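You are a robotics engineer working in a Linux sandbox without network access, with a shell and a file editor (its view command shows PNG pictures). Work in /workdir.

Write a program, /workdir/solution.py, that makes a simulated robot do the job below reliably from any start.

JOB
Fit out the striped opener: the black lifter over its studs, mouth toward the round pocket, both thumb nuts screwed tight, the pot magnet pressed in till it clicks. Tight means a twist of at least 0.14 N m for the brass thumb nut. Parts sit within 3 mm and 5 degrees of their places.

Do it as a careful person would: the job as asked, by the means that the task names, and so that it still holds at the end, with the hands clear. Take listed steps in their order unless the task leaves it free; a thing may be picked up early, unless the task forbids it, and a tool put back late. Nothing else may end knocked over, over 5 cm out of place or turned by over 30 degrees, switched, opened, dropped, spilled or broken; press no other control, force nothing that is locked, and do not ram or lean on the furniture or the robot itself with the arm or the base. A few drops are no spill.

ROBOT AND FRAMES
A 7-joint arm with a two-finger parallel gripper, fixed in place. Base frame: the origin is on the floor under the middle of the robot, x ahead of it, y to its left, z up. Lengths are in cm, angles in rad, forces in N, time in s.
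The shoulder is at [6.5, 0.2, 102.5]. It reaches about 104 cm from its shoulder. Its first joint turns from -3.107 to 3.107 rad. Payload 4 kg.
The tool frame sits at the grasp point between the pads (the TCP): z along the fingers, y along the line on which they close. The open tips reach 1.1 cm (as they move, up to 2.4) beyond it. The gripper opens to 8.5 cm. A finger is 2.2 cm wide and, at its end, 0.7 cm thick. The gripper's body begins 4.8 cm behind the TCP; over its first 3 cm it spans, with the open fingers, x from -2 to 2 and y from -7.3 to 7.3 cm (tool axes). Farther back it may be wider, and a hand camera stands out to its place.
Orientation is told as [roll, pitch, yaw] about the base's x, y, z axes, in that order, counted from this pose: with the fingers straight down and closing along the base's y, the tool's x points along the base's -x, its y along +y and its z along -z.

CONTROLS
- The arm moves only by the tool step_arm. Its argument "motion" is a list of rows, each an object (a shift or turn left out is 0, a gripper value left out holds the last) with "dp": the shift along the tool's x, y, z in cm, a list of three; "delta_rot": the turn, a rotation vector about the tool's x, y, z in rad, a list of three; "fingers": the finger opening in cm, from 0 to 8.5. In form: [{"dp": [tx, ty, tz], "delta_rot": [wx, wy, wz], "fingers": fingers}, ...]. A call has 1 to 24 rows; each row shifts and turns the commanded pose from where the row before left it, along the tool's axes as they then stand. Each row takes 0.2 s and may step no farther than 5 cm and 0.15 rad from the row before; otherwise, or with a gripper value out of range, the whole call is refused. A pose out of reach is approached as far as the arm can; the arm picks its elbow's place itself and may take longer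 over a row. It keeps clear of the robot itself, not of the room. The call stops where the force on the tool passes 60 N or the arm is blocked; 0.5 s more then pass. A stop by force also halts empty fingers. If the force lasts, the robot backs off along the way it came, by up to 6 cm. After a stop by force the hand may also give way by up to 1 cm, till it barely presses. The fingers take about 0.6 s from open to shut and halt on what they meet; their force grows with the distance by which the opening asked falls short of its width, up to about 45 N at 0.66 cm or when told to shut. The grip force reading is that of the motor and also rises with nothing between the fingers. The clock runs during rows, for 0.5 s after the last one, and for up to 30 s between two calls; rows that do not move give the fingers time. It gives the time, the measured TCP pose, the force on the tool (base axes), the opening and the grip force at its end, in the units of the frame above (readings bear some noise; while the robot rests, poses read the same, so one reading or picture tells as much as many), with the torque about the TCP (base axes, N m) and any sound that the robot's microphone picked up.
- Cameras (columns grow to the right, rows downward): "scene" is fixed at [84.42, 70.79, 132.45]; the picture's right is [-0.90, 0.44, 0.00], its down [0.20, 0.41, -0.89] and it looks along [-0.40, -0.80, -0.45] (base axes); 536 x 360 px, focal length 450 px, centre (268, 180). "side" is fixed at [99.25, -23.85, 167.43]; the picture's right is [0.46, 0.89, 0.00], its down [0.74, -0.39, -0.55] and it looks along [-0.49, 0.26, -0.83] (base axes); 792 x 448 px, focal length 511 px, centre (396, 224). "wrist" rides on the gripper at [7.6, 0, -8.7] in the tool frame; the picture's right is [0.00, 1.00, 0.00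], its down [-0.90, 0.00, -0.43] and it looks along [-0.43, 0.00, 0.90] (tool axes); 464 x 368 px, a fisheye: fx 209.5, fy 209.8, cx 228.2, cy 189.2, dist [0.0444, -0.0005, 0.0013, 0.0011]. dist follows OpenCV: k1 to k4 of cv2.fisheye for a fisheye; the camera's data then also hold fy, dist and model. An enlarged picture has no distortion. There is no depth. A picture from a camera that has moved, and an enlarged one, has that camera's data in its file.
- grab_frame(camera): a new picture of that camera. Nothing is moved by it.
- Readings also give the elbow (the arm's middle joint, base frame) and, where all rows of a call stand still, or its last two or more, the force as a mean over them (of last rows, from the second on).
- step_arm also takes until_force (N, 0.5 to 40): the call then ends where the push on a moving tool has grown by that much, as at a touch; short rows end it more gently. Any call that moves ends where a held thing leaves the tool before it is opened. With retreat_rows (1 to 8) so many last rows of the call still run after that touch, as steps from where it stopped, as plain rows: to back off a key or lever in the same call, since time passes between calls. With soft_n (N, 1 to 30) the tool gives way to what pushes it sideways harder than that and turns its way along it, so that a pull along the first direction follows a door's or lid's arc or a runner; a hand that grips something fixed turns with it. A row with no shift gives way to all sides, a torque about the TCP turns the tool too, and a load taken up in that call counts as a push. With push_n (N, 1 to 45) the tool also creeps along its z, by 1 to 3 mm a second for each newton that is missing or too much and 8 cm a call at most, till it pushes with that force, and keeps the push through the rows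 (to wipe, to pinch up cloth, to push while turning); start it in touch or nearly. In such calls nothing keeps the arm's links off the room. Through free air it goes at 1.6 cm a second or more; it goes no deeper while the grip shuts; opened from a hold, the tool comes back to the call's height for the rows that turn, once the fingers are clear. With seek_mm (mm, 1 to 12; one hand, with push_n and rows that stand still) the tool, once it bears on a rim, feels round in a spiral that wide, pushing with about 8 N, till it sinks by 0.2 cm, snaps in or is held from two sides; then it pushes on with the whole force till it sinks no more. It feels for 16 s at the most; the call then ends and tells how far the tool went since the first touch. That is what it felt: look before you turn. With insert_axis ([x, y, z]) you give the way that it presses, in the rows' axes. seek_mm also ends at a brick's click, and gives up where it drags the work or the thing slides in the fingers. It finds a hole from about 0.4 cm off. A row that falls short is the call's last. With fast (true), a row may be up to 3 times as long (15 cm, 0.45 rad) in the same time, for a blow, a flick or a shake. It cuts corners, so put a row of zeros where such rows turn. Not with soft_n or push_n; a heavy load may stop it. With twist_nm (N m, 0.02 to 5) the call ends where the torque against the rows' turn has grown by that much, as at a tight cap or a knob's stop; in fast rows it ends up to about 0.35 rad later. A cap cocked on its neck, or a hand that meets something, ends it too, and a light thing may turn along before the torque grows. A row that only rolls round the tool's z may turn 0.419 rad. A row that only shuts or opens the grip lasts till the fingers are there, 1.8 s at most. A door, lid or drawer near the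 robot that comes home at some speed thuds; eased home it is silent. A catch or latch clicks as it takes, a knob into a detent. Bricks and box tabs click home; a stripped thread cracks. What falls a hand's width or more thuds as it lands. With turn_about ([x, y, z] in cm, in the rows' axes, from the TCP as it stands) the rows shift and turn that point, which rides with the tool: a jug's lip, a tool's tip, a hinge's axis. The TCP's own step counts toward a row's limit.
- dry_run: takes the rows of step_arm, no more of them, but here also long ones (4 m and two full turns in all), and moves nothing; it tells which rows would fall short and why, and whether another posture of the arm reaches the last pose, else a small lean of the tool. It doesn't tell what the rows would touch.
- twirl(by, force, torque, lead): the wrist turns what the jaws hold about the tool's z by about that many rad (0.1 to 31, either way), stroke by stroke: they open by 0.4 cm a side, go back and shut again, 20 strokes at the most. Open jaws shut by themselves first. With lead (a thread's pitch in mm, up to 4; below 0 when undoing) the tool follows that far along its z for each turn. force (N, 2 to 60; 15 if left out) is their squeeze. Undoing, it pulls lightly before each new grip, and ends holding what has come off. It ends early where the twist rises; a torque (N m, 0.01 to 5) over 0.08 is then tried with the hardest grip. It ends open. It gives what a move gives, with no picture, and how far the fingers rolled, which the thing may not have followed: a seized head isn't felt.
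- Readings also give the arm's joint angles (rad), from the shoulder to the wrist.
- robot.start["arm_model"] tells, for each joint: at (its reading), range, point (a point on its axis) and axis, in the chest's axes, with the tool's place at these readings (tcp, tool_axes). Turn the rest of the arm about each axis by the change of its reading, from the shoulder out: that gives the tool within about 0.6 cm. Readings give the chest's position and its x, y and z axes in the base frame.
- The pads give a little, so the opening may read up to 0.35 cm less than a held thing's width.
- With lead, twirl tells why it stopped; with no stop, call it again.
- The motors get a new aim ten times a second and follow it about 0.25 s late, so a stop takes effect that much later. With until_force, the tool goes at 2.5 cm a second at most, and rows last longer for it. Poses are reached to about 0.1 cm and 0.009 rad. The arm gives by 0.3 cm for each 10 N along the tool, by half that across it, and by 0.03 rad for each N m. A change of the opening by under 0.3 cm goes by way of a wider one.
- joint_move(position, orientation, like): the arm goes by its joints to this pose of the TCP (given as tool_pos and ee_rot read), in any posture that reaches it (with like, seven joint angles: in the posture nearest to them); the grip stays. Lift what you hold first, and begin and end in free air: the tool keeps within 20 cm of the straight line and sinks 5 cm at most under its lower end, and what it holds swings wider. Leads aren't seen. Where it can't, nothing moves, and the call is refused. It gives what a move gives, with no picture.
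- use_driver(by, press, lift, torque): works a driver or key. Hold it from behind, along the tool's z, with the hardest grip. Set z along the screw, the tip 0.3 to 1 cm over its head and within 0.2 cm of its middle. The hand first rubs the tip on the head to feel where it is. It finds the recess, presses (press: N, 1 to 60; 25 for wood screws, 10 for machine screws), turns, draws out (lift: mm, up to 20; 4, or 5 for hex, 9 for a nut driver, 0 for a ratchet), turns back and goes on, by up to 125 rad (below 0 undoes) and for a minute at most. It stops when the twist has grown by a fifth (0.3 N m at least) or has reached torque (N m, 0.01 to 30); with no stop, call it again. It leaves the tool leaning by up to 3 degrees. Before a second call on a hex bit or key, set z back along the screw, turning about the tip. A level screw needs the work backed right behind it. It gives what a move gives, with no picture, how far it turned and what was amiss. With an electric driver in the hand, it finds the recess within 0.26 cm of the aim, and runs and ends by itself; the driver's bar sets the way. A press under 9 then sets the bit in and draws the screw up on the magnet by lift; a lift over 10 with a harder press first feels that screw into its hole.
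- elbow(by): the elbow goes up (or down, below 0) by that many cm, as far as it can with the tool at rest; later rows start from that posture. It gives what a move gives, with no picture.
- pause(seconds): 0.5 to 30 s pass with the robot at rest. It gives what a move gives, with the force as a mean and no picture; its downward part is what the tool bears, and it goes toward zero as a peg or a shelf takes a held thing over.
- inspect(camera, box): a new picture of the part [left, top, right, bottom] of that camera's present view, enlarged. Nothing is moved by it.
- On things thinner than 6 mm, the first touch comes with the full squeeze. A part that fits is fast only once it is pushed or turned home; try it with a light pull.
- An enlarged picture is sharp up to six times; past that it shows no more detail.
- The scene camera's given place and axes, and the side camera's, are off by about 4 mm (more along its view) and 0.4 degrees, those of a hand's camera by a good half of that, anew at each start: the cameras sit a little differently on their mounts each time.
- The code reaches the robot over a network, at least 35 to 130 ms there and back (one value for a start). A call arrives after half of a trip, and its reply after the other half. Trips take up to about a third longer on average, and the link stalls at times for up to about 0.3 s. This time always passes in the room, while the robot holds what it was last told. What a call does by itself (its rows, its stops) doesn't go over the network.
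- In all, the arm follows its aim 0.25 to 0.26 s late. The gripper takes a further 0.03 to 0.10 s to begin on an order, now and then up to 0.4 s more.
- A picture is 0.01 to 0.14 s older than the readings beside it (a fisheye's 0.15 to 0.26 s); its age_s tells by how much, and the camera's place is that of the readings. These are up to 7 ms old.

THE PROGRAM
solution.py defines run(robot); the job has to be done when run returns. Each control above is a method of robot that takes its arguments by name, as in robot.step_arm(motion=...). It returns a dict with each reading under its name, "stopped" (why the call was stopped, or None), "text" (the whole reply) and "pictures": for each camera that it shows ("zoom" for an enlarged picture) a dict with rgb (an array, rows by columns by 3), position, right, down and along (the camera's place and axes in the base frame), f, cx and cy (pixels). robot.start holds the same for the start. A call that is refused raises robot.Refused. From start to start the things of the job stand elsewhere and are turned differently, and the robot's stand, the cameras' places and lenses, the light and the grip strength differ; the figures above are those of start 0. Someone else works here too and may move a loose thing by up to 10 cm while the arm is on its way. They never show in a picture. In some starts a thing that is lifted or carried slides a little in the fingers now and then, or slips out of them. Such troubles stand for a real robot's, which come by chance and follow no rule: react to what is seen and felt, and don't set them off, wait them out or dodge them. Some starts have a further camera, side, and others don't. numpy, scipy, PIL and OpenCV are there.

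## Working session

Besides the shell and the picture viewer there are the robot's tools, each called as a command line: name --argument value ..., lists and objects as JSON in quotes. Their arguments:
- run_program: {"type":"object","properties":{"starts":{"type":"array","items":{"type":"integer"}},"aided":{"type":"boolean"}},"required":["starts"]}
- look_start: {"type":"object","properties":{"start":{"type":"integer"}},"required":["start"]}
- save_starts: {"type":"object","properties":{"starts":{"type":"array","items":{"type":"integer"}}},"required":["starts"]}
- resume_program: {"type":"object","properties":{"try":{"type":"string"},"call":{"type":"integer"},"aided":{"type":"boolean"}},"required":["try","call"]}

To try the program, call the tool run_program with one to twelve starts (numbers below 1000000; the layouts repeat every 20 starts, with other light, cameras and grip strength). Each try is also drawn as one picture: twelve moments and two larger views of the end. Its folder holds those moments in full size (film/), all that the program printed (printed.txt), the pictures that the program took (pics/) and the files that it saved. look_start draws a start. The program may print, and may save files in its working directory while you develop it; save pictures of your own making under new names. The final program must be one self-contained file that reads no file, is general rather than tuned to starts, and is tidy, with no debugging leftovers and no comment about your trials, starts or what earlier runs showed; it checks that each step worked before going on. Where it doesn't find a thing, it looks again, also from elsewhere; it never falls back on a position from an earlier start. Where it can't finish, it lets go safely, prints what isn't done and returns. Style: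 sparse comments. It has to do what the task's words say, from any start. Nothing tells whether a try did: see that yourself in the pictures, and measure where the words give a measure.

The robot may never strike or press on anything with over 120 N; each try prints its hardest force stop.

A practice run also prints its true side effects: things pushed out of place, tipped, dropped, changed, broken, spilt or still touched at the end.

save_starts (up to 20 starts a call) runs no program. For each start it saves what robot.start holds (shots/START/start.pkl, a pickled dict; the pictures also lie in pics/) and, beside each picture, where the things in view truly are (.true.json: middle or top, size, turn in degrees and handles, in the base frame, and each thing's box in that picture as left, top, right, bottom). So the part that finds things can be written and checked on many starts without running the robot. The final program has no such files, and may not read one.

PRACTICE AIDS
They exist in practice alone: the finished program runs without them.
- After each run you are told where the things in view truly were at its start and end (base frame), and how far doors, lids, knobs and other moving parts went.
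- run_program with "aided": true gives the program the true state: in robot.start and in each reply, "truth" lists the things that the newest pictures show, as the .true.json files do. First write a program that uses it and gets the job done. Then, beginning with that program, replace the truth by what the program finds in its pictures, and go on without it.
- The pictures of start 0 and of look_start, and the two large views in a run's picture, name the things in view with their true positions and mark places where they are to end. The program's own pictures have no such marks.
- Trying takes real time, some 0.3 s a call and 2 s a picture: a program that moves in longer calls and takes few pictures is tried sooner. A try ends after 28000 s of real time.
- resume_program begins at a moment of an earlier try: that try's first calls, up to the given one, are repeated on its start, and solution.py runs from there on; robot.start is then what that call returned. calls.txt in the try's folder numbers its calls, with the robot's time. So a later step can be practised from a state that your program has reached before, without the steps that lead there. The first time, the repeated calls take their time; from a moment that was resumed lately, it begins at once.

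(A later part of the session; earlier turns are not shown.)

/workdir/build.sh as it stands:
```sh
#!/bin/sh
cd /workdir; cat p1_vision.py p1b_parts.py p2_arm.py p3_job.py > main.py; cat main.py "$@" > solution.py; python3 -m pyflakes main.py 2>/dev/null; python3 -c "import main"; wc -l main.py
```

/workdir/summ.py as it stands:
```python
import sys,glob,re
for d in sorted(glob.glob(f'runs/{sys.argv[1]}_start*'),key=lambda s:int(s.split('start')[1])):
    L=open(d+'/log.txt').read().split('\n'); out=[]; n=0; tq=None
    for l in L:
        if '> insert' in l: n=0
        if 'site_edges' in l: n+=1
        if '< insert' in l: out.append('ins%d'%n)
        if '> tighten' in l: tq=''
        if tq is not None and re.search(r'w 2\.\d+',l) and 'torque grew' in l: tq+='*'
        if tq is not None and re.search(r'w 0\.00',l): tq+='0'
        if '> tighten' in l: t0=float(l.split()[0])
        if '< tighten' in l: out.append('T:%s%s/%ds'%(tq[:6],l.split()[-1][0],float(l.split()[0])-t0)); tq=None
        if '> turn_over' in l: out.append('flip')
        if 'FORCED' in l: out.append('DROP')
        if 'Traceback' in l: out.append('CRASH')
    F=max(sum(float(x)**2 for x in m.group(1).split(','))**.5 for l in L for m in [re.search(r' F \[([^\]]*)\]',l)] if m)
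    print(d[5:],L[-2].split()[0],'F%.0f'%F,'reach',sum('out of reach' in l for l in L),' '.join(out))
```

run_program --starts '[22,23,24,25,26,27,28,30,31,32,34,35]' --aided true

```text
start 22: the program ran to its end; ended at 807 s after 304 calls; force stops 0; side effects: none; picture: runs/017_start22/film.png
truly, at the start (base frame, cm): black lifter middle [45.9, -15.1, 84.1], turned -28.0 degrees; brass thumb nut middle [36.1, 33.1, 83.8], turned -95.0 degrees; brass thumb nut middle [40.6, 32.3, 83.8], turned 152.0 degrees; pot magnet middle [48.7, 33.7, 83.6], turned -159.0 degrees; striped opener middle [44.5, 13.5, 85.9], turned -90.0 degrees
truly, at the end (base frame, cm): black lifter middle [44.4, 9.0, 87.2], turned -90.0 degrees; brass thumb nut middle [49.4, 10.0, 87.3], turned -169.0 degrees; brass thumb nut middle [39.6, 10.0, 87.3], turned 64.0 degrees; pot magnet middle [44.5, 3.0, 85.9], turned 174.0 degrees; striped opener middle [44.5, 13.5, 85.8], turned -90.0 degrees; battery pack middle [72.5, 6.1, 93.5], turned -90.0 degrees; battery latch middle [72.5, 2.3, 92.1], turned to 0.0 degrees (shut 0.0, open 60.0); hand brush middle [68.2, -8.0, 86.9], turned -90.0 degrees; orbital sander middle [72.5, 10.7, 90.3], turned -90.0 degrees; sander switch middle [71.8, 18.7, 94.3], slid to 0.0 (shut 0.0, open 1.4); sander pad middle [72.5, 14.5, 83.7], turned to -0.0 degrees (shut 0.0, open 360.0); home key middle [77.2, -7.9, 87.1], slid to -0.0 (shut 0.0, open 0.3); straight bit middle [65.8, 29.3, 83.4], turned -6.0 degrees; bit change key middle [77.2, -13.1, 87.1], slid to -0.0 (shut 0.0, open 0.3); jog forward key middle [81.0, -10.5, 87.1], slid to -0.0 (shut 0.0, open 0.3); jog down key middle [81.0, -13.9, 87.1], slid to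 -0.0 (shut 0.0, open 0.3)
truly, parts that move: battery latch turns from 0 (shut) to 60 (open) degrees: 0 at the start, 0 to 0 on the way, 0 at the end; sander switch slides from 0 (shut) to 14 (open) mm: 0 at the start, 0 to 0 on the way, 0 at the end; sander pad turns from 0 (shut) to 360 (open) degrees: -0 at the start, -0 to -0 on the way, -0 at the end; home key slides from 0 (shut) to 3 (open) mm: -0 at the start, -0 to -0 on the way, -0 at the end; router switch turns from 0 (shut) to 30 (open) degrees: -0 at the start, -0 to -0 on the way, -0 at the end; bit change key slides from 0 (shut) to 3 (open) mm: -0 at the start, -0 to -0 on the way, -0 at the end; jog forward key slides from 0 (shut) to 3 (open) mm: -0 at the start, -0 to -0 on the way, -0 at the end; bit height handwheel turns from 0 (shut) to 360 (open) degrees: -0 at the start, -0 to -0 on the way, -0 at the end
The opener is fitted out.

start 23: the program ran to its end; ended at 919 s after 364 calls; force stops 0; side effects: none; picture: runs/017_start23/film.png
truly, at the start (base frame, cm): black lifter middle [55.7, -22.5, 84.1], turned -152.0 degrees; brass thumb nut middle [44.3, 2.2, 83.8], turned -71.0 degrees; brass thumb nut middle [65.3, 30.6, 83.8], turned 60.0 degrees; pot magnet middle [52.7, 21.8, 83.6], turned -147.0 degrees; striped opener middle [54.5, 3.5, 85.9], turned -90.0 degrees; sander switch middle [81.8, 8.7, 94.3], slid to 0.0 (shut 0.0, open 1.4); straight bit middle [75.8, 19.3, 83.4], turned -6.0 degrees; battery pack middle [82.5, -3.9, 93.5], turned -90.0 degrees; orbital sander middle [82.5, 0.7, 90.3], turned -90.0 degrees
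truly, at the end (base frame, cm): black lifter middle [54.4, -1.0, 87.2], turned -90.0 degrees; brass thumb nut middle [49.6, 0.0, 87.3], turned -66.0 degrees; brass thumb nut middle [59.4, -0.1, 87.3], turned 3.0 degrees; pot magnet middle [54.4, -7.0, 85.9], turned 115.0 degrees; striped opener middle [54.5, 3.5, 85.8], turned -90.0 degrees; battery pack middle [82.5, -3.9, 93.5], turned -90.0 degrees; battery latch middle [82.5, -7.7, 92.1], turned to 0.0 degrees (shut 0.0, open 60.0); hand brush middle [78.2, -18.0, 86.9], turned -90.0 degrees; orbital sander middle [82.5, 0.7, 90.3], turned -90.0 degrees; sander switch middle [81.8, 8.7, 94.3], slid to 0.0 (shut 0.0, open 1.4); sander pad middle [82.5, 4.5, 83.7], turned to -0.0 degrees (shut 0.0, open 360.0); home key middle [87.2, -17.9, 87.1], slid to -0.0 (shut 0.0, open 0.3); straight bit middle [75.8, 19.3, 83.4], turned -6.0 degrees; bit change key middle [87.2, -23.1, 87.1], slid to -0.0 (shut 0.0, open 0.3); jog forward key middle [91.0, -20.5, 87.1], slid to -0.0 (shut 0.0, open 0.3); jog down key middle [91.0, -23.9, 87.1], slid to -0.0 (shut 0.0, open 0.3)
truly, parts that move: sander switch slides from 0 (shut) to 14 (open) mm: 0 at the start, 0 to 0 on the way, 0 at the end; battery latch turns from 0 (shut) to 60 (open) degrees: 0 at the start, 0 to 0 on the way, 0 at the end; sander pad turns from 0 (shut) to 360 (open) degrees: -0 at the start, -0 to -0 on the way, -0 at the end; router switch turns from 0 (shut) to 30 (open) degrees: -0 at the start, -0 to -0 on the way, -0 at the end; home key slides from 0 (shut) to 3 (open) mm: -0 at the start, -0 to -0 on the way, -0 at the end; bit change key slides from 0 (shut) to 3 (open) mm: -0 at the start, -0 to -0 on the way, -0 at the end; jog forward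 key slides from 0 (shut) to 3 (open) mm: -0 at the start, -0 to -0 on the way, -0 at the end; bit height handwheel turns from 0 (shut) to 360 (open) degrees: -0 at the start, -0 to -0 on the way, -0 at the end
Could not yet put the lifter over the studs: it slipped out.
Could not yet put the lifter over the studs: it has moved.
Could not yet put the lifter over the studs: it slipped out.
Could not yet screw the second thumb nut tight: it slipped out.
Could not yet screw the second thumb nut tight: it slipped out.
The opener is fitted out.

start 24: the program ran to its end; ended at 768 s after 287 calls; force stops 0; side effects: none; picture: runs/017_start24/film.png
truly, at the start (base frame, cm): black lifter middle [49.8, -14.0, 84.1], turned -46.0 degrees; brass thumb nut middle [46.0, 35.0, 83.8], turned 172.0 degrees; brass thumb nut middle [38.5, 22.5, 83.8], turned 126.0 degrees; pot magnet middle [40.4, 29.4, 83.6], turned 62.0 degrees; striped opener middle [49.5, 8.5, 85.9], turned -90.0 degrees; hand brush middle [73.2, -13.0, 86.9], turned -90.0 degrees
truly, at the end (base frame, cm): black lifter middle [49.4, 4.0, 87.2], turned -90.0 degrees; brass thumb nut middle [54.4, 4.9, 87.3], turned 112.0 degrees; brass thumb nut middle [44.6, 5.0, 87.3], turned 111.0 degrees; pot magnet middle [49.4, -2.0, 85.9], turned 20.0 degrees; striped opener middle [49.5, 8.5, 85.8], turned -90.0 degrees; battery pack middle [77.5, 1.1, 93.5], turned -90.0 degrees; battery latch middle [77.5, -2.7, 92.1], turned to 0.0 degrees (shut 0.0, open 60.0); hand brush middle [73.2, -13.0, 86.9], turned -90.0 degrees; orbital sander middle [77.5, 5.7, 90.3], turned -90.0 degrees; sander pad middle [77.5, 9.5, 83.7], turned to -0.0 degrees (shut 0.0, open 360.0);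 home key middle [82.2, -12.9, 87.1], slid to -0.0 (shut 0.0, open 0.3); straight bit middle [70.8, 24.3, 83.4], turned -6.0 degrees; router switch middle [82.0, 25.0, 88.7], turned to -0.0 degrees (shut 0.0, open 30.0); usb lead middle [92.9, 2.3, 95.9]; charger lead middle [93.4, 3.9, 97.2]
truly, parts that move: battery latch turns from 0 (shut) to 60 (open) degrees: 0 at the start, 0 to 0 on the way, 0 at the end; sander pad turns from 0 (shut) to 360 (open) degrees: -0 at the start, -0 to -0 on the way, -0 at the end; sander switch slides from 0 (shut) to 14 (open) mm: 0 at the start, 0 to 0 on the way, 0 at the end; router switch turns from 0 (shut) to 30 (open) degrees: -0 at the start, -0 to -0 on the way, -0 at the end; home key slides from 0 (shut) to 3 (open) mm: -0 at the start, -0 to -0 on the way, -0 at the end; bit change key slides from 0 (shut) to 3 (open) mm: -0 at the start, -0 to -0 on the way, -0 at the end; jog forward key slides from 0 (shut) to 3 (open) mm: -0 at the start, -0 to -0 on the way, -0 at the end; bit height handwheel turns from 0 (shut) to 360 (open) degrees: -0 at the start, -0 to -0 on the way, -0 at the end
The opener is fitted out.

start 25: the program ran to its end; ended at 801 s after 309 calls; force stops 0; side effects: none; picture: runs/017_start25/film.png
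truly, at the start (base frame, cm): black lifter middle [49.7, -17.6, 84.1], turned 87.0 degrees; brass thumb nut middle [55.4, 34.8, 83.8], turned -74.0 degrees; brass thumb nut middle [39.4, 8.2, 83.8], turned -153.0 degrees; pot magnet middle [47.2, 22.1, 83.6], turned -96.0 degrees; striped opener middle [49.5, 3.5, 85.9], turned -90.0 degrees; sander switch middle [76.8, 8.7, 94.3], slid to 0.0 (shut 0.0, open 1.4); battery pack middle [77.5, -3.9, 93.5], turned -90.0 degrees; straight bit middle [70.8, 19.3, 83.4], turned -6.0 degrees; orbital sander middle [77.5, 0.7, 90.3], turned -90.0 degrees; battery latch middle [77.5, -7.7, 92.1], turned to 0.0 degrees (shut 0.0, open 60.0); sander pad middle [77.5, 4.5, 83.7], turned to -0.0 degrees (shut 0.0, open 360.0); router switch middle [82.0, 20.0, 88.7], turned to -0.0 degrees (shut 0.0, open 30.0)
truly, at the end (base frame, cm): black lifter middle [49.4, -1.0, 87.2], turned -90.0 degrees; brass thumb nut middle [44.6, 0.0, 87.3], turned -129.0 degrees; brass thumb nut middle [54.4, 0.0, 87.3], turned -161.0 degrees; pot magnet middle [49.4, -7.0, 85.9], turned 165.0 degrees; striped opener middle [49.5, 3.5, 85.8], turned -90.0 degrees; battery pack middle [77.5, -3.9, 93.5], turned -90.0 degrees; battery latch middle [77.5, -7.7, 92.1], turned to 0.0 degrees (shut 0.0, open 60.0); hand brush middle [73.2, -18.0, 86.9], turned -90.0 degrees; orbital sander middle [77.5, 0.7, 90.3], turned -90.0 degrees; sander switch middle [76.8, 8.7, 94.3], slid to 0.0 (shut 0.0, open 1.4); sander pad middle [77.5, 4.5, 83.7], turned to -0.0 degrees (shut 0.0, open 360.0); home key middle [82.2, -17.9, 87.1], slid to -0.0 (shut 0.0, open 0.3); straight bit middle [70.8, 19.3, 83.4], turned -6.0 degrees; bit change key middle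 [82.2, -23.1, 87.1], slid to -0.0 (shut 0.0, open 0.3); jog forward key middle [86.0, -20.5, 87.1], slid to -0.0 (shut 0.0, open 0.3); jog down key middle [86.0, -23.9, 87.1], slid to -0.0 (shut 0.0, open 0.3)
truly, parts that move: sander switch slides from 0 (shut) to 14 (open) mm: 0 at the start, 0 to 0 on the way, 0 at the end; battery latch turns from 0 (shut) to 60 (open) degrees: 0 at the start, 0 to 0 on the way, 0 at the end; sander pad turns from 0 (shut) to 360 (open) degrees: -0 at the start, -0 to -0 on the way, -0 at the end; router switch turns from 0 (shut) to 30 (open) degrees: -0 at the start, -0 to -0 on the way, -0 at the end; home key slides from 0 (shut) to 3 (open) mm: -0 at the start, -0 to -0 on the way, -0 at the end; bit change key slides from 0 (shut) to 3 (open) mm: -0 at the start, -0 to -0 on the way, -0 at the end; jog forward key slides from 0 (shut) to 3 (open) mm: -0 at the start, -0 to -0 on the way, -0 at the end; bit height handwheel turns from 0 (shut) to 360 (open) degrees: -0 at the start, -0 to -0 on the way, -0 at the end
Could not yet put the lifter over the studs: it slipped out.
Could not yet screw the first thumb nut tight: it slipped out.
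The opener is fitted out.

start 26: the program ran to its end; ended at 764 s after 290 calls; force stops 0; side effects: none; picture: runs/017_start26/film.png
truly, at the start (base frame, cm): black lifter middle [58.6, -12.5, 84.1], turned 75.0 degrees; brass thumb nut middle [61.2, 42.8, 83.8], turned -134.0 degrees; brass thumb nut middle [49.2, 8.5, 83.8], turned -111.0 degrees; pot magnet middle [58.0, 32.4, 83.6], turned 86.0 degrees; striped opener middle [59.5, 8.5, 85.9], turned -90.0 degrees
truly, at the end (base frame, cm): black lifter middle [59.4, 4.0, 87.2], turned -90.0 degrees; brass thumb nut middle [64.4, 4.9, 87.3], turned 175.0 degrees; brass thumb nut middle [54.6, 5.0, 87.3], turned -128.0 degrees; pot magnet middle [59.4, -2.0, 85.9], turned 54.0 degrees; striped opener middle [59.5, 8.5, 85.8], turned -90.0 degrees; battery pack middle [87.5, 1.1, 93.5], turned -90.0 degrees; battery latch middle [87.5, -2.7, 92.1], turned to 0.0 degrees (shut 0.0, open 60.0); hand brush middle [83.2, -13.0, 86.9], turned -90.0 degrees; orbital sander middle [87.5, 5.7, 90.3], turned -90.0 degrees; sander switch middle [86.8, 13.7, 94.3], slid to 0.0 (shut 0.0, open 1.4); sander pad middle [87.5, 9.5, 83.7], turned to -0.0 degrees (shut 0.0, open 360.0); home key middle [92.2, -12.9, 87.1], slid to -0.0 (shut 0.0, open 0.3); straight bit middle [80.8, 24.3, 83.4], turned -6.0 degrees; bit change key middle [92.2, -18.1, 87.1], slid to -0.0 (shut 0.0, open 0.3); jog forward key middle [96.0, -15.5, 87.1], slid to -0.0 (shut 0.0, open 0.3); jog down key middle [96.0, -18.9, 87.1], slid to -0.0 (shut 0.0, open 0.3)
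truly, parts that move: sander switch slides from 0 (shut) to 14 (open) mm: 0 at the start, 0 to 0 on the way, 0 at the end; battery latch turns from 0 (shut) to 60 (open) degrees: 0 at the start, 0 to 0 on the way, 0 at the end; sander pad turns from 0 (shut) to 360 (open) degrees: -0 at the start, -0 to -0 on the way, -0 at the end; router switch turns from 0 (shut) to 30 (open) degrees: -0 at the start, -0 to -0 on the way, -0 at the end; home key slides from 0 (shut) to 3 (open) mm: -0 at the start, -0 to -0 on the way, -0 at the end; bit change key slides from 0 (shut) to 3 (open) mm: -0 at the start, -0 to -0 on the way, -0 at the end; jog forward key slides from 0 (shut) to 3 (open) mm: -0 at the start, -0 to -0 on the way, -0 at the end; bit height handwheel turns from 0 (shut) to 360 (open) degrees: -0 at the start, -0 to -0 on the way, -0 at the end
Could not yet put the lifter over the studs: it has moved.
The opener is fitted out.

start 27: the program ran to its end; ended at 740 s after 268 calls; force stops 0; side effects: none; picture: runs/017_start27/film.png
truly, at the start (base frame, cm): black lifter middle [58.5, -11.1, 84.1], turned 110.0 degrees; brass thumb nut middle [44.3, 13.5, 83.8], turned -43.0 degrees; brass thumb nut middle [45.5, 31.3, 83.8], turned -91.0 degrees; pot magnet middle [57.0, 38.6, 83.6], turned 21.0 degrees; striped opener middle [54.5, 13.5, 85.9], turned -90.0 degrees
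truly, at the end (base frame, cm): black lifter middle [54.4, 9.1, 87.2], turned -91.0 degrees; brass thumb nut middle [49.6, 10.0, 87.3], turned -55.0 degrees; brass thumb nut middle [59.4, 9.9, 87.3], turned 147.0 degrees; pot magnet middle [54.4, 3.0, 85.9], turned -7.0 degrees; striped opener middle [54.5, 13.5, 85.8], turned -90.0 degrees; battery pack middle [82.5, 6.1, 93.5], turned -90.0 degrees; battery latch middle [82.5, 2.3, 92.1], turned to 0.0 degrees (shut 0.0, open 60.0); hand brush middle [78.2, -8.0, 86.9], turned -90.0 degrees; orbital sander middle [82.5, 10.7, 90.3], turned -90.0 degrees; sander switch middle [81.8, 18.7, 94.3], slid to 0.0 (shut 0.0, open 1.4); sander pad middle [82.5, 14.5, 83.7], turned to -0.0 degrees (shut 0.0, open 360.0); home key middle [87.2, -7.9, 87.1], slid to -0.0 (shut 0.0, open 0.3); straight bit middle [75.8, 29.3, 83.4], turned -6.0 degrees; bit change key middle [87.2, -13.1, 87.1], slid to -0.0 (shut 0.0, open 0.3); jog forward key middle [91.0, -10.5, 87.1], slid to -0.0 (shut 0.0, open 0.3); jog down key middle [91.0, -13.9, 87.1], slid to -0.0 (shut 0.0, open 0.3)
truly, parts that move: sander switch slides from 0 (shut) to 14 (open) mm: 0 at the start, 0 to 0 on the way, 0 at the end; battery latch turns from 0 (shut) to 60 (open) degrees: 0 at the start, 0 to 0 on the way, 0 at the end; sander pad turns from 0 (shut) to 360 (open) degrees: -0 at the start, -0 to -0 on the way, -0 at the end; router switch turns from 0 (shut) to 30 (open) degrees: -0 at the start, -0 to -0 on the way, -0 at the end; home key slides from 0 (shut) to 3 (open) mm: -0 at the start, -0 to -0 on the way, -0 at the end; bit change key slides from 0 (shut) to 3 (open) mm: -0 at the start, -0 to -0 on the way, -0 at the end; jog forward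 key slides from 0 (shut) to 3 (open) mm: -0 at the start, -0 to -0 on the way, -0 at the end; bit height handwheel turns from 0 (shut) to 360 (open) degrees: -0 at the start, -0 to -0 on the way, -0 at the end
The opener is fitted out.

start 28: the program ran to its end; ended at 771 s after 298 calls; force stops 0; side effects: none; picture: runs/017_start28/film.png
truly, at the start (base frame, cm): black lifter middle [51.5, -19.7, 84.1], turned 165.0 degrees; brass thumb nut middle [46.1, 34.7, 83.8], turned -125.0 degrees; brass thumb nut middle [45.2, 25.1, 83.8], turned 137.0 degrees; pot magnet middle [51.4, 29.8, 83.6], turned 70.0 degrees
truly, at the end (base frame, cm): black lifter middle [49.4, -1.0, 87.2], turned -91.0 degrees; brass thumb nut middle [54.4, -0.1, 87.3], turned 169.0 degrees; brass thumb nut middle [44.6, 0.0, 87.3], turned 80.0 degrees; pot magnet middle [49.4, -7.0, 85.9], turned 31.0 degrees; striped opener middle [49.5, 3.5, 85.8], turned -90.0 degrees; battery pack middle [77.5, -3.9, 93.5], turned -90.0 degrees; battery latch middle [77.5, -7.7, 92.1], turned to 0.0 degrees (shut 0.0, open 60.0); hand brush middle [73.2, -18.0, 86.9], turned -90.0 degrees; orbital sander middle [77.5, 0.7, 90.3], turned -90.0 degrees; sander switch middle [76.8, 8.7, 94.3], slid to 0.0 (shut 0.0, open 1.4); sander pad middle [77.5, 4.5, 83.7], turned to -0.0 degrees (shut 0.0, open 360.0); straight bit middle [70.8, 19.3, 83.4], turned -6.0 degrees; router switch middle [82.0, 20.0, 88.7], turned to -0.0 degrees (shut 0.0, open 30.0); usb lead middle [92.9, -2.7, 95.9]; charger lead middle [93.4, -1.1, 97.2]
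truly, parts that move: sander switch slides from 0 (shut) to 14 (open) mm: 0 at the start, 0 to 0 on the way, 0 at the end; battery latch turns from 0 (shut) to 60 (open) degrees: 0 at the start, 0 to 0 on the way, 0 at the end; sander pad turns from 0 (shut) to 360 (open) degrees: -0 at the start, -0 to -0 on the way, -0 at the end; router switch turns from 0 (shut) to 30 (open) degrees: -0 at the start, -0 to -0 on the way, -0 at the end; home key slides from 0 (shut) to 3 (open) mm: -0 at the start, -0 to -0 on the way, -0 at the end; bit change key slides from 0 (shut) to 3 (open) mm: -0 at the start, -0 to -0 on the way, -0 at the end; jog forward key slides from 0 (shut) to 3 (open) mm: -0 at the start, -0 to -0 on the way, -0 at the end; bit height handwheel turns from 0 (shut) to 360 (open) degrees: -0 at the start, -0 to -0 on the way, -0 at the end
The opener is fitted out.

start 30: the program ran to its end; ended at 799 s after 305 calls; force stops 0; side effects: none; picture: runs/017_start30/film.png
truly, at the start (base frame, cm): black lifter middle [57.2, -14.5, 84.1], turned 118.0 degrees; brass thumb nut middle [37.8, 9.9, 83.8], turned -152.0 degrees; brass thumb nut middle [57.2, 37.1, 83.8], turned 99.0 degrees; pot magnet middle [48.3, 26.4, 83.6], turned 120.0 degrees; striped opener middle [49.5, 8.5, 85.9], turned -90.0 degrees
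truly, at the end (base frame, cm): black lifter middle [49.4, 4.0, 87.2], turned -90.0 degrees; brass thumb nut middle [44.6, 5.0, 87.3], turned 178.0 degrees; brass thumb nut middle [54.4, 4.9, 87.3], turned 44.0 degrees; pot magnet middle [49.4, -2.1, 85.9], turned 30.0 degrees; striped opener middle [49.5, 8.4, 85.8], turned -90.0 degrees; battery pack middle [77.5, 1.1, 93.5], turned -90.0 degrees; battery latch middle [77.5, -2.7, 92.1], turned to 0.0 degrees (shut 0.0, open 60.0); hand brush middle [73.2, -13.0, 86.9], turned -90.0 degrees; orbital sander middle [77.5, 5.7, 90.3], turned -90.0 degrees; sander switch middle [76.8, 13.7, 94.3], slid to 0.0 (shut 0.0, open 1.4); sander pad middle [77.5, 9.5, 83.7], turned to -0.0 degrees (shut 0.0, open 360.0); home key middle [82.2, -12.9, 87.1], slid to -0.0 (shut 0.0, open 0.3); straight bit middle [70.8, 24.3, 83.4], turned -6.0 degrees; bit change key middle [82.2, -18.1, 87.1], slid to -0.0 (shut 0.0, open 0.3); jog forward key middle [86.0, -15.5, 87.1], slid to -0.0 (shut 0.0, open 0.3); jog down key middle [86.0, -18.9, 87.1], slid to -0.0 (shut 0.0, open 0.3)
truly, parts that move: sander switch slides from 0 (shut) to 14 (open) mm: 0 at the start, 0 to 0 on the way, 0 at the end; battery latch turns from 0 (shut) to 60 (open) degrees: 0 at the start, 0 to 0 on the way, 0 at the end; sander pad turns from 0 (shut) to 360 (open) degrees: -0 at the start, -0 to -0 on the way, -0 at the end; router switch turns from 0 (shut) to 30 (open) degrees: -0 at the start, -0 to -0 on the way, -0 at the end; home key slides from 0 (shut) to 3 (open) mm: -0 at the start, -0 to -0 on the way, -0 at the end; bit change key slides from 0 (shut) to 3 (open) mm: -0 at the start, -0 to -0 on the way, -0 at the end; jog forward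 key slides from 0 (shut) to 3 (open) mm: -0 at the start, -0 to -0 on the way, -0 at the end; bit height handwheel turns from 0 (shut) to 360 (open) degrees: -0 at the start, -0 to -0 on the way, -0 at the end
The opener is fitted out.

start 31: the program ran to its end; ended at 775 s after 293 calls; force stops 0; side effects: none; picture: runs/017_start31/film.png
truly, at the start (base frame, cm): black lifter middle [57.1, -14.7, 84.1], turned -54.0 degrees; brass thumb nut middle [56.9, 39.1, 83.8], turned 176.0 degrees; brass thumb nut middle [65.3, 30.6, 83.8], turned -151.0 degrees; pot magnet middle [47.7, 13.3, 83.6], turned -36.0 degrees; striped opener middle [59.5, 8.5, 85.9], turned -90.0 degrees
truly, at the end (base frame, cm): black lifter middle [59.4, 4.0, 87.2], turned -90.0 degrees; brass thumb nut middle [54.6, 5.0, 87.3], turned 129.0 degrees; brass thumb nut middle [64.4, 4.9, 87.3], turned 157.0 degrees; pot magnet middle [59.4, -2.0, 85.9], turned -58.0 degrees; striped opener middle [59.5, 8.5, 85.8], turned -90.0 degrees; battery pack middle [87.5, 1.1, 93.5], turned -90.0 degrees; hand brush middle [83.2, -13.0, 86.9], turned -90.0 degrees; orbital sander middle [87.5, 5.7, 90.3], turned -90.0 degrees; sander switch middle [86.8, 13.7, 94.3], slid to 0.0 (shut 0.0, open 1.4); sander pad middle [87.5, 9.5, 83.7], turned to -0.0 degrees (shut 0.0, open 360.0); home key middle [92.2, -12.9, 87.1], slid to -0.0 (shut 0.0, open 0.3); straight bit middle [80.8, 24.3, 83.4], turned -6.0 degrees; bit change key middle [92.2, -18.1, 87.1], slid to -0.0 (shut 0.0, open 0.3); jog forward key middle [96.0, -15.5, 87.1], slid to -0.0 (shut 0.0, open 0.3); jog left key middle [99.2, -12.1, 87.1], slid to -0.0 (shut 0.0, open 0.3); router switch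 middle [92.0, 25.0, 88.7], turned to -0.0 degrees (shut 0.0, open 30.0)
truly, parts that move: sander switch slides from 0 (shut) to 14 (open) mm: 0 at the start, 0 to 0 on the way, 0 at the end; battery latch turns from 0 (shut) to 60 (open) degrees: 0 at the start, 0 to 0 on the way, 0 at the end; sander pad turns from 0 (shut) to 360 (open) degrees: -0 at the start, -0 to -0 on the way, -0 at the end; router switch turns from 0 (shut) to 30 (open) degrees: -0 at the start, -0 to -0 on the way, -0 at the end; home key slides from 0 (shut) to 3 (open) mm: -0 at the start, -0 to -0 on the way, -0 at the end; bit change key slides from 0 (shut) to 3 (open) mm: -0 at the start, -0 to -0 on the way, -0 at the end; jog forward key slides from 0 (shut) to 3 (open) mm: -0 at the start, -0 to -0 on the way, -0 at the end; bit height handwheel turns from 0 (shut) to 360 (open) degrees: -0 at the start, -0 to -0 on the way, -0 at the end
The opener is fitted out.

start 32: the program ran to its end; ended at 796 s after 281 calls; force stops 0; side effects: none; picture: runs/017_start32/film.png
truly, at the start (base frame, cm): black lifter middle [45.8, -8.6, 84.1], turned 142.0 degrees; brass thumb nut middle [52.5, 33.6, 83.8], turned 159.0 degrees; brass thumb nut middle [42.4, 10.8, 83.8], turned -172.0 degrees; pot magnet middle [54.5, 43.9, 83.6], turned -51.0 degrees; striped opener middle [54.5, 13.5, 85.9], turned -90.0 degrees; sander switch middle [81.8, 18.7, 94.3], slid to 0.0 (shut 0.0, open 1.4); battery pack middle [82.5, 6.1, 93.5], turned -90.0 degrees; orbital sander middle [82.5, 10.7, 90.3], turned -90.0 degrees; battery latch middle [82.5, 2.3, 92.1], turned to 0.0 degrees (shut 0.0, open 60.0); straight bit middle [75.8, 29.3, 83.4], turned -6.0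 degrees; sander pad middle [82.5, 14.5, 83.7], turned to -0.0 degrees (shut 0.0, open 360.0); hand brush middle [78.2, -8.0, 86.9], turned -90.0 degrees; router switch middle [87.0, 30.0, 88.7], turned to -0.0 degrees (shut 0.0, open 30.0)
truly, at the end (base frame, cm): black lifter middle [54.4, 9.0, 87.2], turned -90.0 degrees; brass thumb nut middle [59.4, 10.0, 87.3], turned 112.0 degrees; brass thumb nut middle [49.6, 10.0, 87.3], turned 169.0 degrees; pot magnet middle [54.4, 3.0, 85.9], turned -88.0 degrees; striped opener middle [54.5, 13.5, 85.8], turned -90.0 degrees; battery pack middle [82.5, 6.1, 93.5], turned -90.0 degrees; battery latch middle [82.5, 2.3, 92.1], turned to 0.0 degrees (shut 0.0, open 60.0); hand brush middle [78.2, -8.0, 86.9], turned -90.0 degrees; orbital sander middle [82.5, 10.7, 90.3], turned -90.0 degrees; sander switch middle [81.8, 18.7, 94.3], slid to 0.0 (shut 0.0, open 1.4); sander pad middle [82.5, 14.5, 83.7], turned to -0.0 degrees (shut 0.0, open 360.0); straight bit middle [75.8, 29.3, 83.4], turned -6.0 degrees; router switch middle [87.0, 30.0, 88.7], turned to -0.0 degrees (shut 0.0, open 30.0)
truly, parts that move: sander switch slides from 0 (shut) to 14 (open) mm: 0 at the start, 0 to 0 on the way, 0 at the end; battery latch turns from 0 (shut) to 60 (open) degrees: 0 at the start, 0 to 0 on the way, 0 at the end; sander pad turns from 0 (shut) to 360 (open) degrees: -0 at the start, -0 to -0 on the way, -0 at the end; router switch turns from 0 (shut) to 30 (open) degrees: -0 at the start, -0 to -0 on the way, -0 at the end; home key slides from 0 (shut) to 3 (open) mm: -0 at the start, -0 to -0 on the way, -0 at the end; bit change key slides from 0 (shut) to 3 (open) mm: -0 at the start, -0 to -0 on the way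, -0 at the end; jog forward key slides from 0 (shut) to 3 (open) mm: -0 at the start, -0 to -0 on the way, -0 at the end; bit height handwheel turns from 0 (shut) to 360 (open) degrees: -0 at the start, -0 to -0 on the way, -0 at the end
The opener is fitted out.

start 34: the program ran to its end; ended at 706 s after 247 calls; force stops 0; side effects: none; picture: runs/017_start34/film.png
truly, at the start (base frame, cm): black lifter middle [58.6, -10.1, 84.1], turned 20.0 degrees; brass thumb nut middle [49.4, 6.5, 83.8], turned 52.0 degrees; brass thumb nut middle [64.8, 34.9, 83.8], turned 133.0 degrees; pot magnet middle [58.5, 34.9, 83.6], turned 88.0 degrees; striped opener middle [59.5, 13.5, 85.9], turned -90.0 degrees
truly, at the end (base frame, cm): black lifter middle [59.4, 9.0, 87.2], turned -90.0 degrees; brass thumb nut middle [54.6, 10.0, 87.3], turned 37.0 degrees; brass thumb nut middle [64.4, 10.0, 87.3], turned 90.0 degrees; pot magnet middle [59.5, 3.0, 85.9], turned 60.0 degrees; striped opener middle [59.5, 13.5, 85.8], turned -90.0 degrees; battery pack middle [87.5, 6.1, 93.5], turned -90.0 degrees; battery latch middle [87.5, 2.3, 92.1], turned to 0.0 degrees (shut 0.0, open 60.0); hand brush middle [83.2, -8.0, 86.9], turned -90.0 degrees; orbital sander middle [87.5, 10.7, 90.3], turned -90.0 degrees; sander switch middle [86.8, 18.7, 94.3], slid to 0.0 (shut 0.0, open 1.4); sander pad middle [87.5, 14.5, 83.7], turned to -0.0 degrees (shut 0.0, open 360.0); home key middle [92.2, -7.9, 87.1], slid to -0.0 (shut 0.0, open 0.3); straight bit middle [80.8, 29.3, 83.4], turned -6.0 degrees; bit change key middle [92.2, -13.1, 87.1], slid to -0.0 (shut 0.0, open 0.3); jog down key middle [96.0, -13.9, 87.1], slid to -0.0 (shut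 0.0, open 0.3); router switch middle [92.0, 30.0, 88.7], turned to -0.0 degrees (shut 0.0, open 30.0)
truly, parts that move: sander switch slides from 0 (shut) to 14 (open) mm: 0 at the start, 0 to 0 on the way, 0 at the end; battery latch turns from 0 (shut) to 60 (open) degrees: 0 at the start, 0 to 0 on the way, 0 at the end; sander pad turns from 0 (shut) to 360 (open) degrees: -0 at the start, -0 to -0 on the way, -0 at the end; router switch turns from 0 (shut) to 30 (open) degrees: -0 at the start, -0 to -0 on the way, -0 at the end; home key slides from 0 (shut) to 3 (open) mm: -0 at the start, -0 to -0 on the way, -0 at the end; bit change key slides from 0 (shut) to 3 (open) mm: -0 at the start, -0 to -0 on the way, -0 at the end; jog forward key slides from 0 (shut) to 3 (open) mm: -0 at the start, -0 to -0 on the way, -0 at the end; bit height handwheel turns from 0 (shut) to 360 (open) degrees: -0 at the start, -0 to -0 on the way, -0 at the end
The opener is fitted out.

start 35: the program ran to its end; ended at 872 s after 345 calls; force stops 0; side effects: none; picture: runs/017_start35/film.png
truly, at the start (base frame, cm): black lifter middle [50.1, -17.7, 84.1], turned 105.0 degrees; brass thumb nut middle [46.1, 28.3, 83.8], turned -100.0 degrees; brass thumb nut middle [42.7, 23.7, 83.8], turned -76.0 degrees; pot magnet middle [37.6, 20.6, 83.6], turned 48.0 degrees; bit height handwheel middle [37.5, 44.0, 74.9], turned to -0.0 degrees (shut 0.0, open 360.0)
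truly, at the end (base frame, cm): black lifter middle [49.4, -1.0, 87.2], turned -90.0 degrees; brass thumb nut middle [54.4, 0.0, 87.3], turned -158.0 degrees; brass thumb nut middle [44.6, 0.0, 87.3], turned -128.0 degrees; pot magnet middle [49.4, -7.0, 85.9], turned 21.0 degrees; striped opener middle [49.5, 3.5, 85.8], turned -90.0 degrees; battery pack middle [77.5, -3.9, 93.5], turned -90.0 degrees; battery latch middle [77.5, -7.7, 92.1], turned to 0.0 degrees (shut 0.0, open 60.0); hand brush middle [73.2, -18.0, 86.9], turned -90.0 degrees; orbital sander middle [77.5, 0.7, 90.3], turned -90.0 degrees; sander switch middle [76.8, 8.7, 94.3], slid to 0.0 (shut 0.0, open 1.4); sander pad middle [77.5, 4.5, 83.7], turned to -0.0 degrees (shut 0.0, open 360.0); straight bit middle [70.8, 19.3, 83.4], turned -6.0 degrees; router switch middle [82.0, 20.0, 88.7], turned to -0.0 degrees (shut 0.0, open 30.0); usb lead middle [92.9, -2.7, 95.9]; charger lead middle [93.4, -1.1, 97.2]
truly, parts that move: bit height handwheel turns from 0 (shut) to 360 (open) degrees: -0 at the start, -0 to -0 on the way, -0 at the end; sander switch slides from 0 (shut) to 14 (open) mm: 0 at the start, 0 to 0 on the way, 0 at the end; battery latch turns from 0 (shut) to 60 (open) degrees: 0 at the start, 0 to 0 on the way, 0 at the end; sander pad turns from 0 (shut) to 360 (open) degrees: -0 at the start, -0 to -0 on the way, -0 at the end; router switch turns from 0 (shut) to 30 (open) degrees: -0 at the start, -0 to -0 on the way, -0 at the end; home key slides from 0 (shut) to 3 (open) mm: -0 at the start, -0 to -0 on the way, -0 at the end; bit change key slides from 0 (shut) to 3 (open) mm: -0 at the start, -0 to -0 on the way, -0 at the end; jog forward key slides from 0 (shut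) to 3 (open) mm: -0 at the start, -0 to -0 on the way, -0 at the end
The opener is fitted out.
```

```bash
cd /workdir; python3 summ.py 017; grep -h "snap\|click\|thud\|crack" runs/017_start*/log.txt | sed 's/.*j \[[^]]*\]//' | sort | uniq -c | sort -rn | head
```

```text
017_start22 806.5 F5 reach 0 ins1 ins1 T:**T/38s ins1 T:**T/30s ins2
017_start23 919.1 F4 reach 0 ins1 ins1 T:**T/37s flip ins1 T:**T/29s ins1
017_start24 767.6 F4 reach 0 ins1 ins1 T:**T/31s ins1 T:**T/33s ins2
017_start25 801.0 F3 reach 0 ins1 ins1 T:**T/32s ins1 T:**T/30s ins1
017_start26 764.3 F4 reach 0 ins1 ins1 T:**T/31s ins1 T:**T/33s ins1
017_start27 740.0 F4 reach 0 ins1 ins1 T:**T/30s ins1 T:**T/32s ins1
017_start28 770.5 F5 reach 0 ins1 ins1 T:**T/31s ins1 T:**T/32s ins1
017_start30 798.5 F5 reach 0 ins1 ins2 T:**T/36s ins1 T:**T/31s ins2
017_start31 775.3 F3 reach 0 ins1 ins1 T:**T/59s ins1 T:**T/49s ins1
017_start32 795.9 F4 reach 0 ins1 ins1 T:**T/35s ins1 T:**T/37s ins1
017_start34 705.7 F5 reach 0 ins1 ins1 T:**T/28s ins1 T:**T/30s ins1
017_start35 871.7 F4 reach 0 ins1 ins1 T:**T/83s ins1 T:**T/57s ins1
      5  heard: snap | stopped in row 16: the force on the tool changed by as much as was asked; the commanded pose now lies on the row's line, as far along as the tool got
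      3  heard: snap | stopped in row 17: the force on the tool changed by as much as was asked; the commanded pose now lies on the row's line, as far along as the tool got
      3  heard: snap | stopped in row 15: the force on the tool changed by as much as was asked; the commanded pose now lies on the row's line, as far along as the tool got
      1  heard: snap | stopped in row 14: the force on the tool changed by as much as was asked; the commanded pose now lies on the row's line, as far along as the tool got
```

View /workdir/runs/017_start23/film.png

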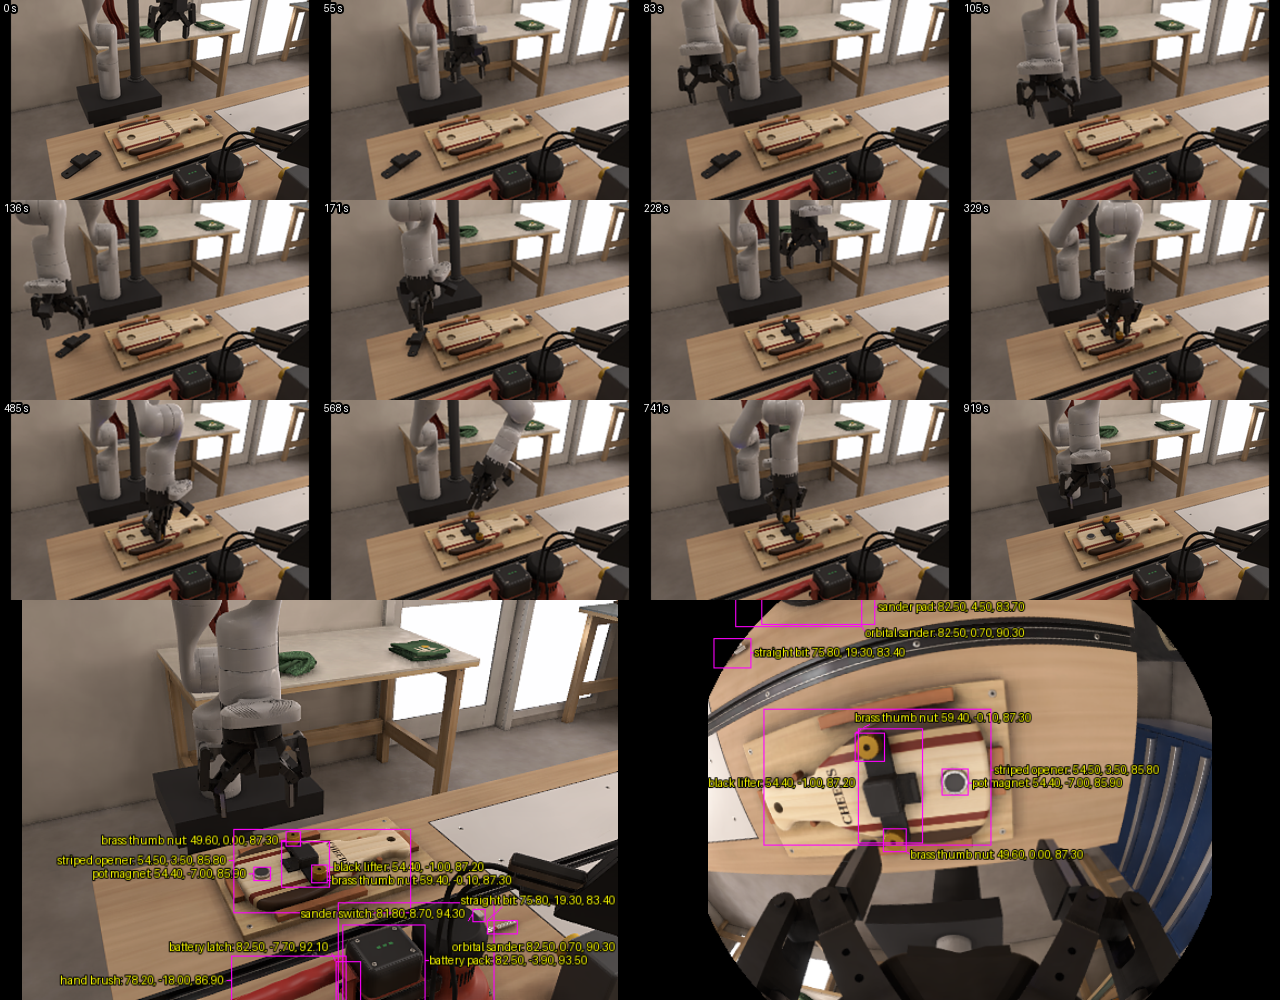

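```bash
cd /workdir && for s in 22 30; do echo == $s; awk '/> insert/{n++} n==4' runs/017_start$s/log.txt | sed '/< insert/q' | sed 's/lifter\[.*magnet/magnet/; s/ j \[[^]]*\]//' | cut -c1-190; done
```

```text
== 22
 752.4   > insert  <[10.5, 0.0, 0.15] y0.0 t0.0> 0.450
 758.0     . [43.01, 4.27, 92.31] [0.002, 0.0, -3.042] F [0.4, -0.4, 0.2] T [0.02, 0.01, 0.0] w 2.440 
 759.3     . [42.77, 3.0, 92.33] [0.005, -0.001, -3.065] F [0.4, 0.1, 0.1] T [0.02, -0.02, 0.0] w 2.440 
 759.3     pic V67 magnet[42.7, 3.0, 90.1] y175 t0
 759.3     < fit [V67] site_edges [<[44.58, 13.48, 86.07] y-90.1 t0.0>, m0.64/74]
 759.3       pic V68 magnet[42.7, 3.0, 90.1] y175 t0
 759.3     < look_at_held 0.817 [-0.0, 0.01, 2.28] pitch -0.090
 762.0     . [44.57, 2.91, 89.81] [0.005, -0.001, -3.065] F [0.2, 0.3, -1.1] T [0.01, -0.04, -0.02] w 2.440 
 762.0       pic V69 magnet[44.5, 2.9, 87.6] y175 t0
 762.0     < look_at_held 0.853 [0.03, 0.0, 2.28] pitch -0.092
 763.4     . [44.61, 3.01, 89.26] [0.005, -0.001, -3.065] F [-1.2, 0.1, -0.5] T [0.0, 0.06, 0.04] w 2.440 
 764.1     . [44.57, 3.05, 89.23] [0.005, -0.002, -3.073] F [-0.8, -0.2, -0.6] T [0.01, -0.04, -0.01] w 2.440 
 764.9     . [44.58, 3.04, 89.22] [0.005, -0.002, -3.073] F [-0.6, 0.2, -0.2] T [0.01, -0.01, 0.02] w 2.440 
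 765.7     . [44.5, 2.95, 89.31] [-0.009, 0.0, -3.074] F [0.1, 0.1, -0.5] T [0.02, -0.01, -0.01] w 2.440 
 766.5     . [44.56, 2.93, 89.28] [0.005, -0.002, -3.072] F [0.6, 0.2, -0.3] T [0.01, 0.03, -0.04] w 2.440 
 767.2     . [44.5, 3.01, 89.16] [0.005, -0.002, -3.073] F [0.6, -0.1, 0.0] T [-0.03, 0.0, 0.0] w 2.440 
 768.0     . [44.51, 2.97, 89.24] [0.005, -0.002, -3.073] F [-0.1, 0.4, -0.3] T [0.03, -0.01, 0.0] w 2.440 
 769.9     . [44.55, 2.97, 88.75] [0.005, -0.002, -3.073] F [0.5, 0.1, 1.0] T [0.0, -0.01, 0.01] w 2.440 stopped in row 7: the force on the tool changed by as much as was asked; the commande
 771.0     . [44.6, 2.92, 89.73] [0.005, -0.002, -3.072] F [0.6, -0.3, -0.9] T [-0.03, 0.0, -0.01] w 2.440 
 773.3     . [42.61, 2.77, 92.34] [-0.005, -0.001, -3.081] F [0.1, -0.2, 0.6] T [0.02, 0.0, 0.0] w 2.440 
 773.3     pic V70 magnet[42.6, 2.8, 90.1] y174 t0
 773.3     < fit [V70] site_edges [<[44.56, 13.46, 86.07] y-90.1 t0.0>, m0.67/75]
 773.3       pic V71 magnet[42.6, 2.8, 90.1] y174 t0
 773.3     < look_at_held 0.830 [-0.01, 0.04, 2.28] pitch -0.093
 775.9     . [44.48, 3.0, 89.72] [-0.005, -0.001, -3.081] F [0.3, -0.4, -0.2] T [0.03, 0.03, -0.01] w 2.440 
 775.9       pic V72 magnet[44.4, 3.0, 87.5] y174 t0
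 775.9     < look_at_held 0.852 [-0.03, 0.02, 2.28] pitch -0.090
 777.2     . [44.58, 3.08, 89.28] [-0.005, -0.001, -3.081] F [-0.8, -0.4, -0.6] T [0.03, 0.0, 0.0] w 2.440 
 778.0     . [44.66, 2.99, 89.28] [-0.005, -0.001, -3.081] F [0.7, 0.5, -0.3] T [-0.03, 0.02, 0.01] w 2.440 
 778.8     . [44.55, 2.95, 89.36] [0.001, 0.004, -3.072] F [0.6, 0.6, 0.1] T [0.03, 0.04, -0.01] w 2.440 
 779.5     . [44.55, 2.94, 89.23] [0.007, -0.003, -3.072] F [-0.8, -0.4, 0.3] T [-0.03, 0.0, 0.01] w 2.440 
 780.3     . [44.54, 2.95, 89.24] [0.007, -0.003, -3.072] F [0.5, -0.1, -0.6] T [0.01, -0.02, -0.01] w 2.440 
 781.0     . [44.5, 3.03, 89.23] [-0.005, 0.0, -3.082] F [0.5, 0.3, -0.7] T [0.0, 0.01, 0.01] w 2.440 
 781.8     . [44.6, 3.0, 89.25] [0.0, -0.007, -3.074] F [0.8, -0.2, -0.7] T [0.0, -0.02, -0.02] w 2.440 
 784.1     . [44.62, 2.96, 88.49] [0.0, -0.007, -3.074] F [0.0, -0.3, 0.1] T [-0.02, -0.01, -0.01] w 2.440 stopped in row 7: the force on the tool changed by as much as was asked; the comman
 785.0     . [44.67, 3.04, 88.49] [0.0, -0.009, -3.074] F [0.5, -0.2, 0.2] T [0.0, 0.02, -0.02] w 3.640 
 785.0   < insert None
== 30
 742.0   > insert  <[10.5, 0.0, 0.15] y0.0 t0.0> 0.450
 747.6     . [48.0, -1.73, 92.57] [-0.002, -0.003, 3.1] F [0.3, 0.5, -0.5] T [-0.02, 0.01, 0.01] w 2.460 
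 748.6     . [48.0, -1.72, 92.57] [-0.002, -0.003, 3.102] F [-0.3, 0.6, -0.2] T [-0.02, 0.01, 0.02] w 2.460 
 748.6     pic V61 magnet[47.4, -1.7, 90.2] y28 t0
 748.6     < fit [V61] site_edges [<[49.53, 8.49, 86.17] y-90.0 t0.0>, m0.64/70]
 748.6       pic V62 magnet[47.4, -1.7, 90.2] y28 t0
 748.6     < look_at_held 0.842 [-0.55, 0.01, 2.34] pitch 0.015
 751.5     . [50.0, -2.18, 89.81] [-0.005, 0.005, 3.1] F [0.0, 0.4, -1.0] T [-0.03, -0.02, -0.01] w 2.460 
 751.5       pic V63 magnet[49.5, -2.2, 87.5] y28 t1
 751.5     < look_at_held 0.849 [-0.56, 0.02, 2.34] pitch 0.022
 752.9     . [50.02, -1.96, 89.36] [-0.005, 0.003, 3.1] F [-0.1, 0.7, -1.1] T [0.0, -0.04, -0.02] w 2.460 
 753.7     . [50.04, -1.98, 89.39] [-0.005, 0.005, 3.1] F [0.7, -0.7, -1.4] T [-0.01, 0.0, 0.02] w 2.460 
 754.5     . [50.11, -2.02, 89.37] [-0.002, -0.007, 3.101] F [0.3, -1.0, -0.2] T [0.01, 0.0, 0.02] w 2.460 
 756.7     . [50.1, -2.03, 88.9] [-0.002, -0.007, 3.099] F [-0.9, -0.3, 0.2] T [0.0, 0.02, 0.0] w 2.460 stopped in row 7: the force on the tool changed by as much as was asked; the commanded
 757.9     . [50.08, -2.03, 89.91] [-0.002, -0.007, 3.099] F [-0.3, -0.3, -0.1] T [-0.01, -0.02, -0.01] w 2.460 
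 760.1     . [48.09, -1.88, 92.56] [-0.005, 0.004, 3.1] F [0.2, -0.1, -0.5] T [-0.02, -0.01, 0.0] w 2.460 
 760.1     pic V64 magnet[47.6, -1.9, 90.2] y28 t1
 760.1     < fit [V64] site_edges [<[49.54, 8.48, 86.17] y-89.9 t0.0>, m0.66/70]
 760.1       pic V65 magnet[47.6, -1.9, 90.2] y28 t1
 760.1     < look_at_held 0.832 [-0.53, 0.01, 2.34] pitch 0.030
 762.9     . [50.01, -2.12, 89.86] [-0.005, 0.004, 3.1] F [-0.4, -0.3, -0.2] T [0.01, 0.02, -0.03] w 2.460 
 762.9       pic V66 magnet[49.5, -2.1, 87.5] y28 t1
 762.9     < look_at_held 0.857 [-0.55, 0.01, 2.34] pitch 0.032
 764.3     . [50.11, -2.01, 89.36] [-0.005, 0.004, 3.1] F [-0.3, -0.2, -0.2] T [-0.03, -0.03, -0.01] w 2.460 
 766.4     . [50.07, -2.01, 88.95] [-0.005, 0.002, 3.1] F [-1.3, -0.6, -0.1] T [-0.01, 0.0, -0.01] w 2.460 stopped in row 7: the force on the tool changed by as much as was asked; the comman
 775.4     . [49.97, -2.1, 88.5] [-0.002, 0.002, 3.129] F [0.6, 0.3, 0.4] T [-0.01, 0.0, -0.02] w 2.460 the tool went since the first touch: [-0.15, -0.08, -0.44] | stopped in row 4: it sank
 776.8     . [49.97, -2.1, 88.5] [-0.002, 0.002, 3.129] F [1.0, 0.6, -0.5] T [-0.03, 0.01, -0.03] w 3.730 
 776.8   < insert None
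```

```bash
cd /workdir && cp main.py main_017.py && ./build.sh dev.py dev_drop.py
```

```text
1142 main.py
```

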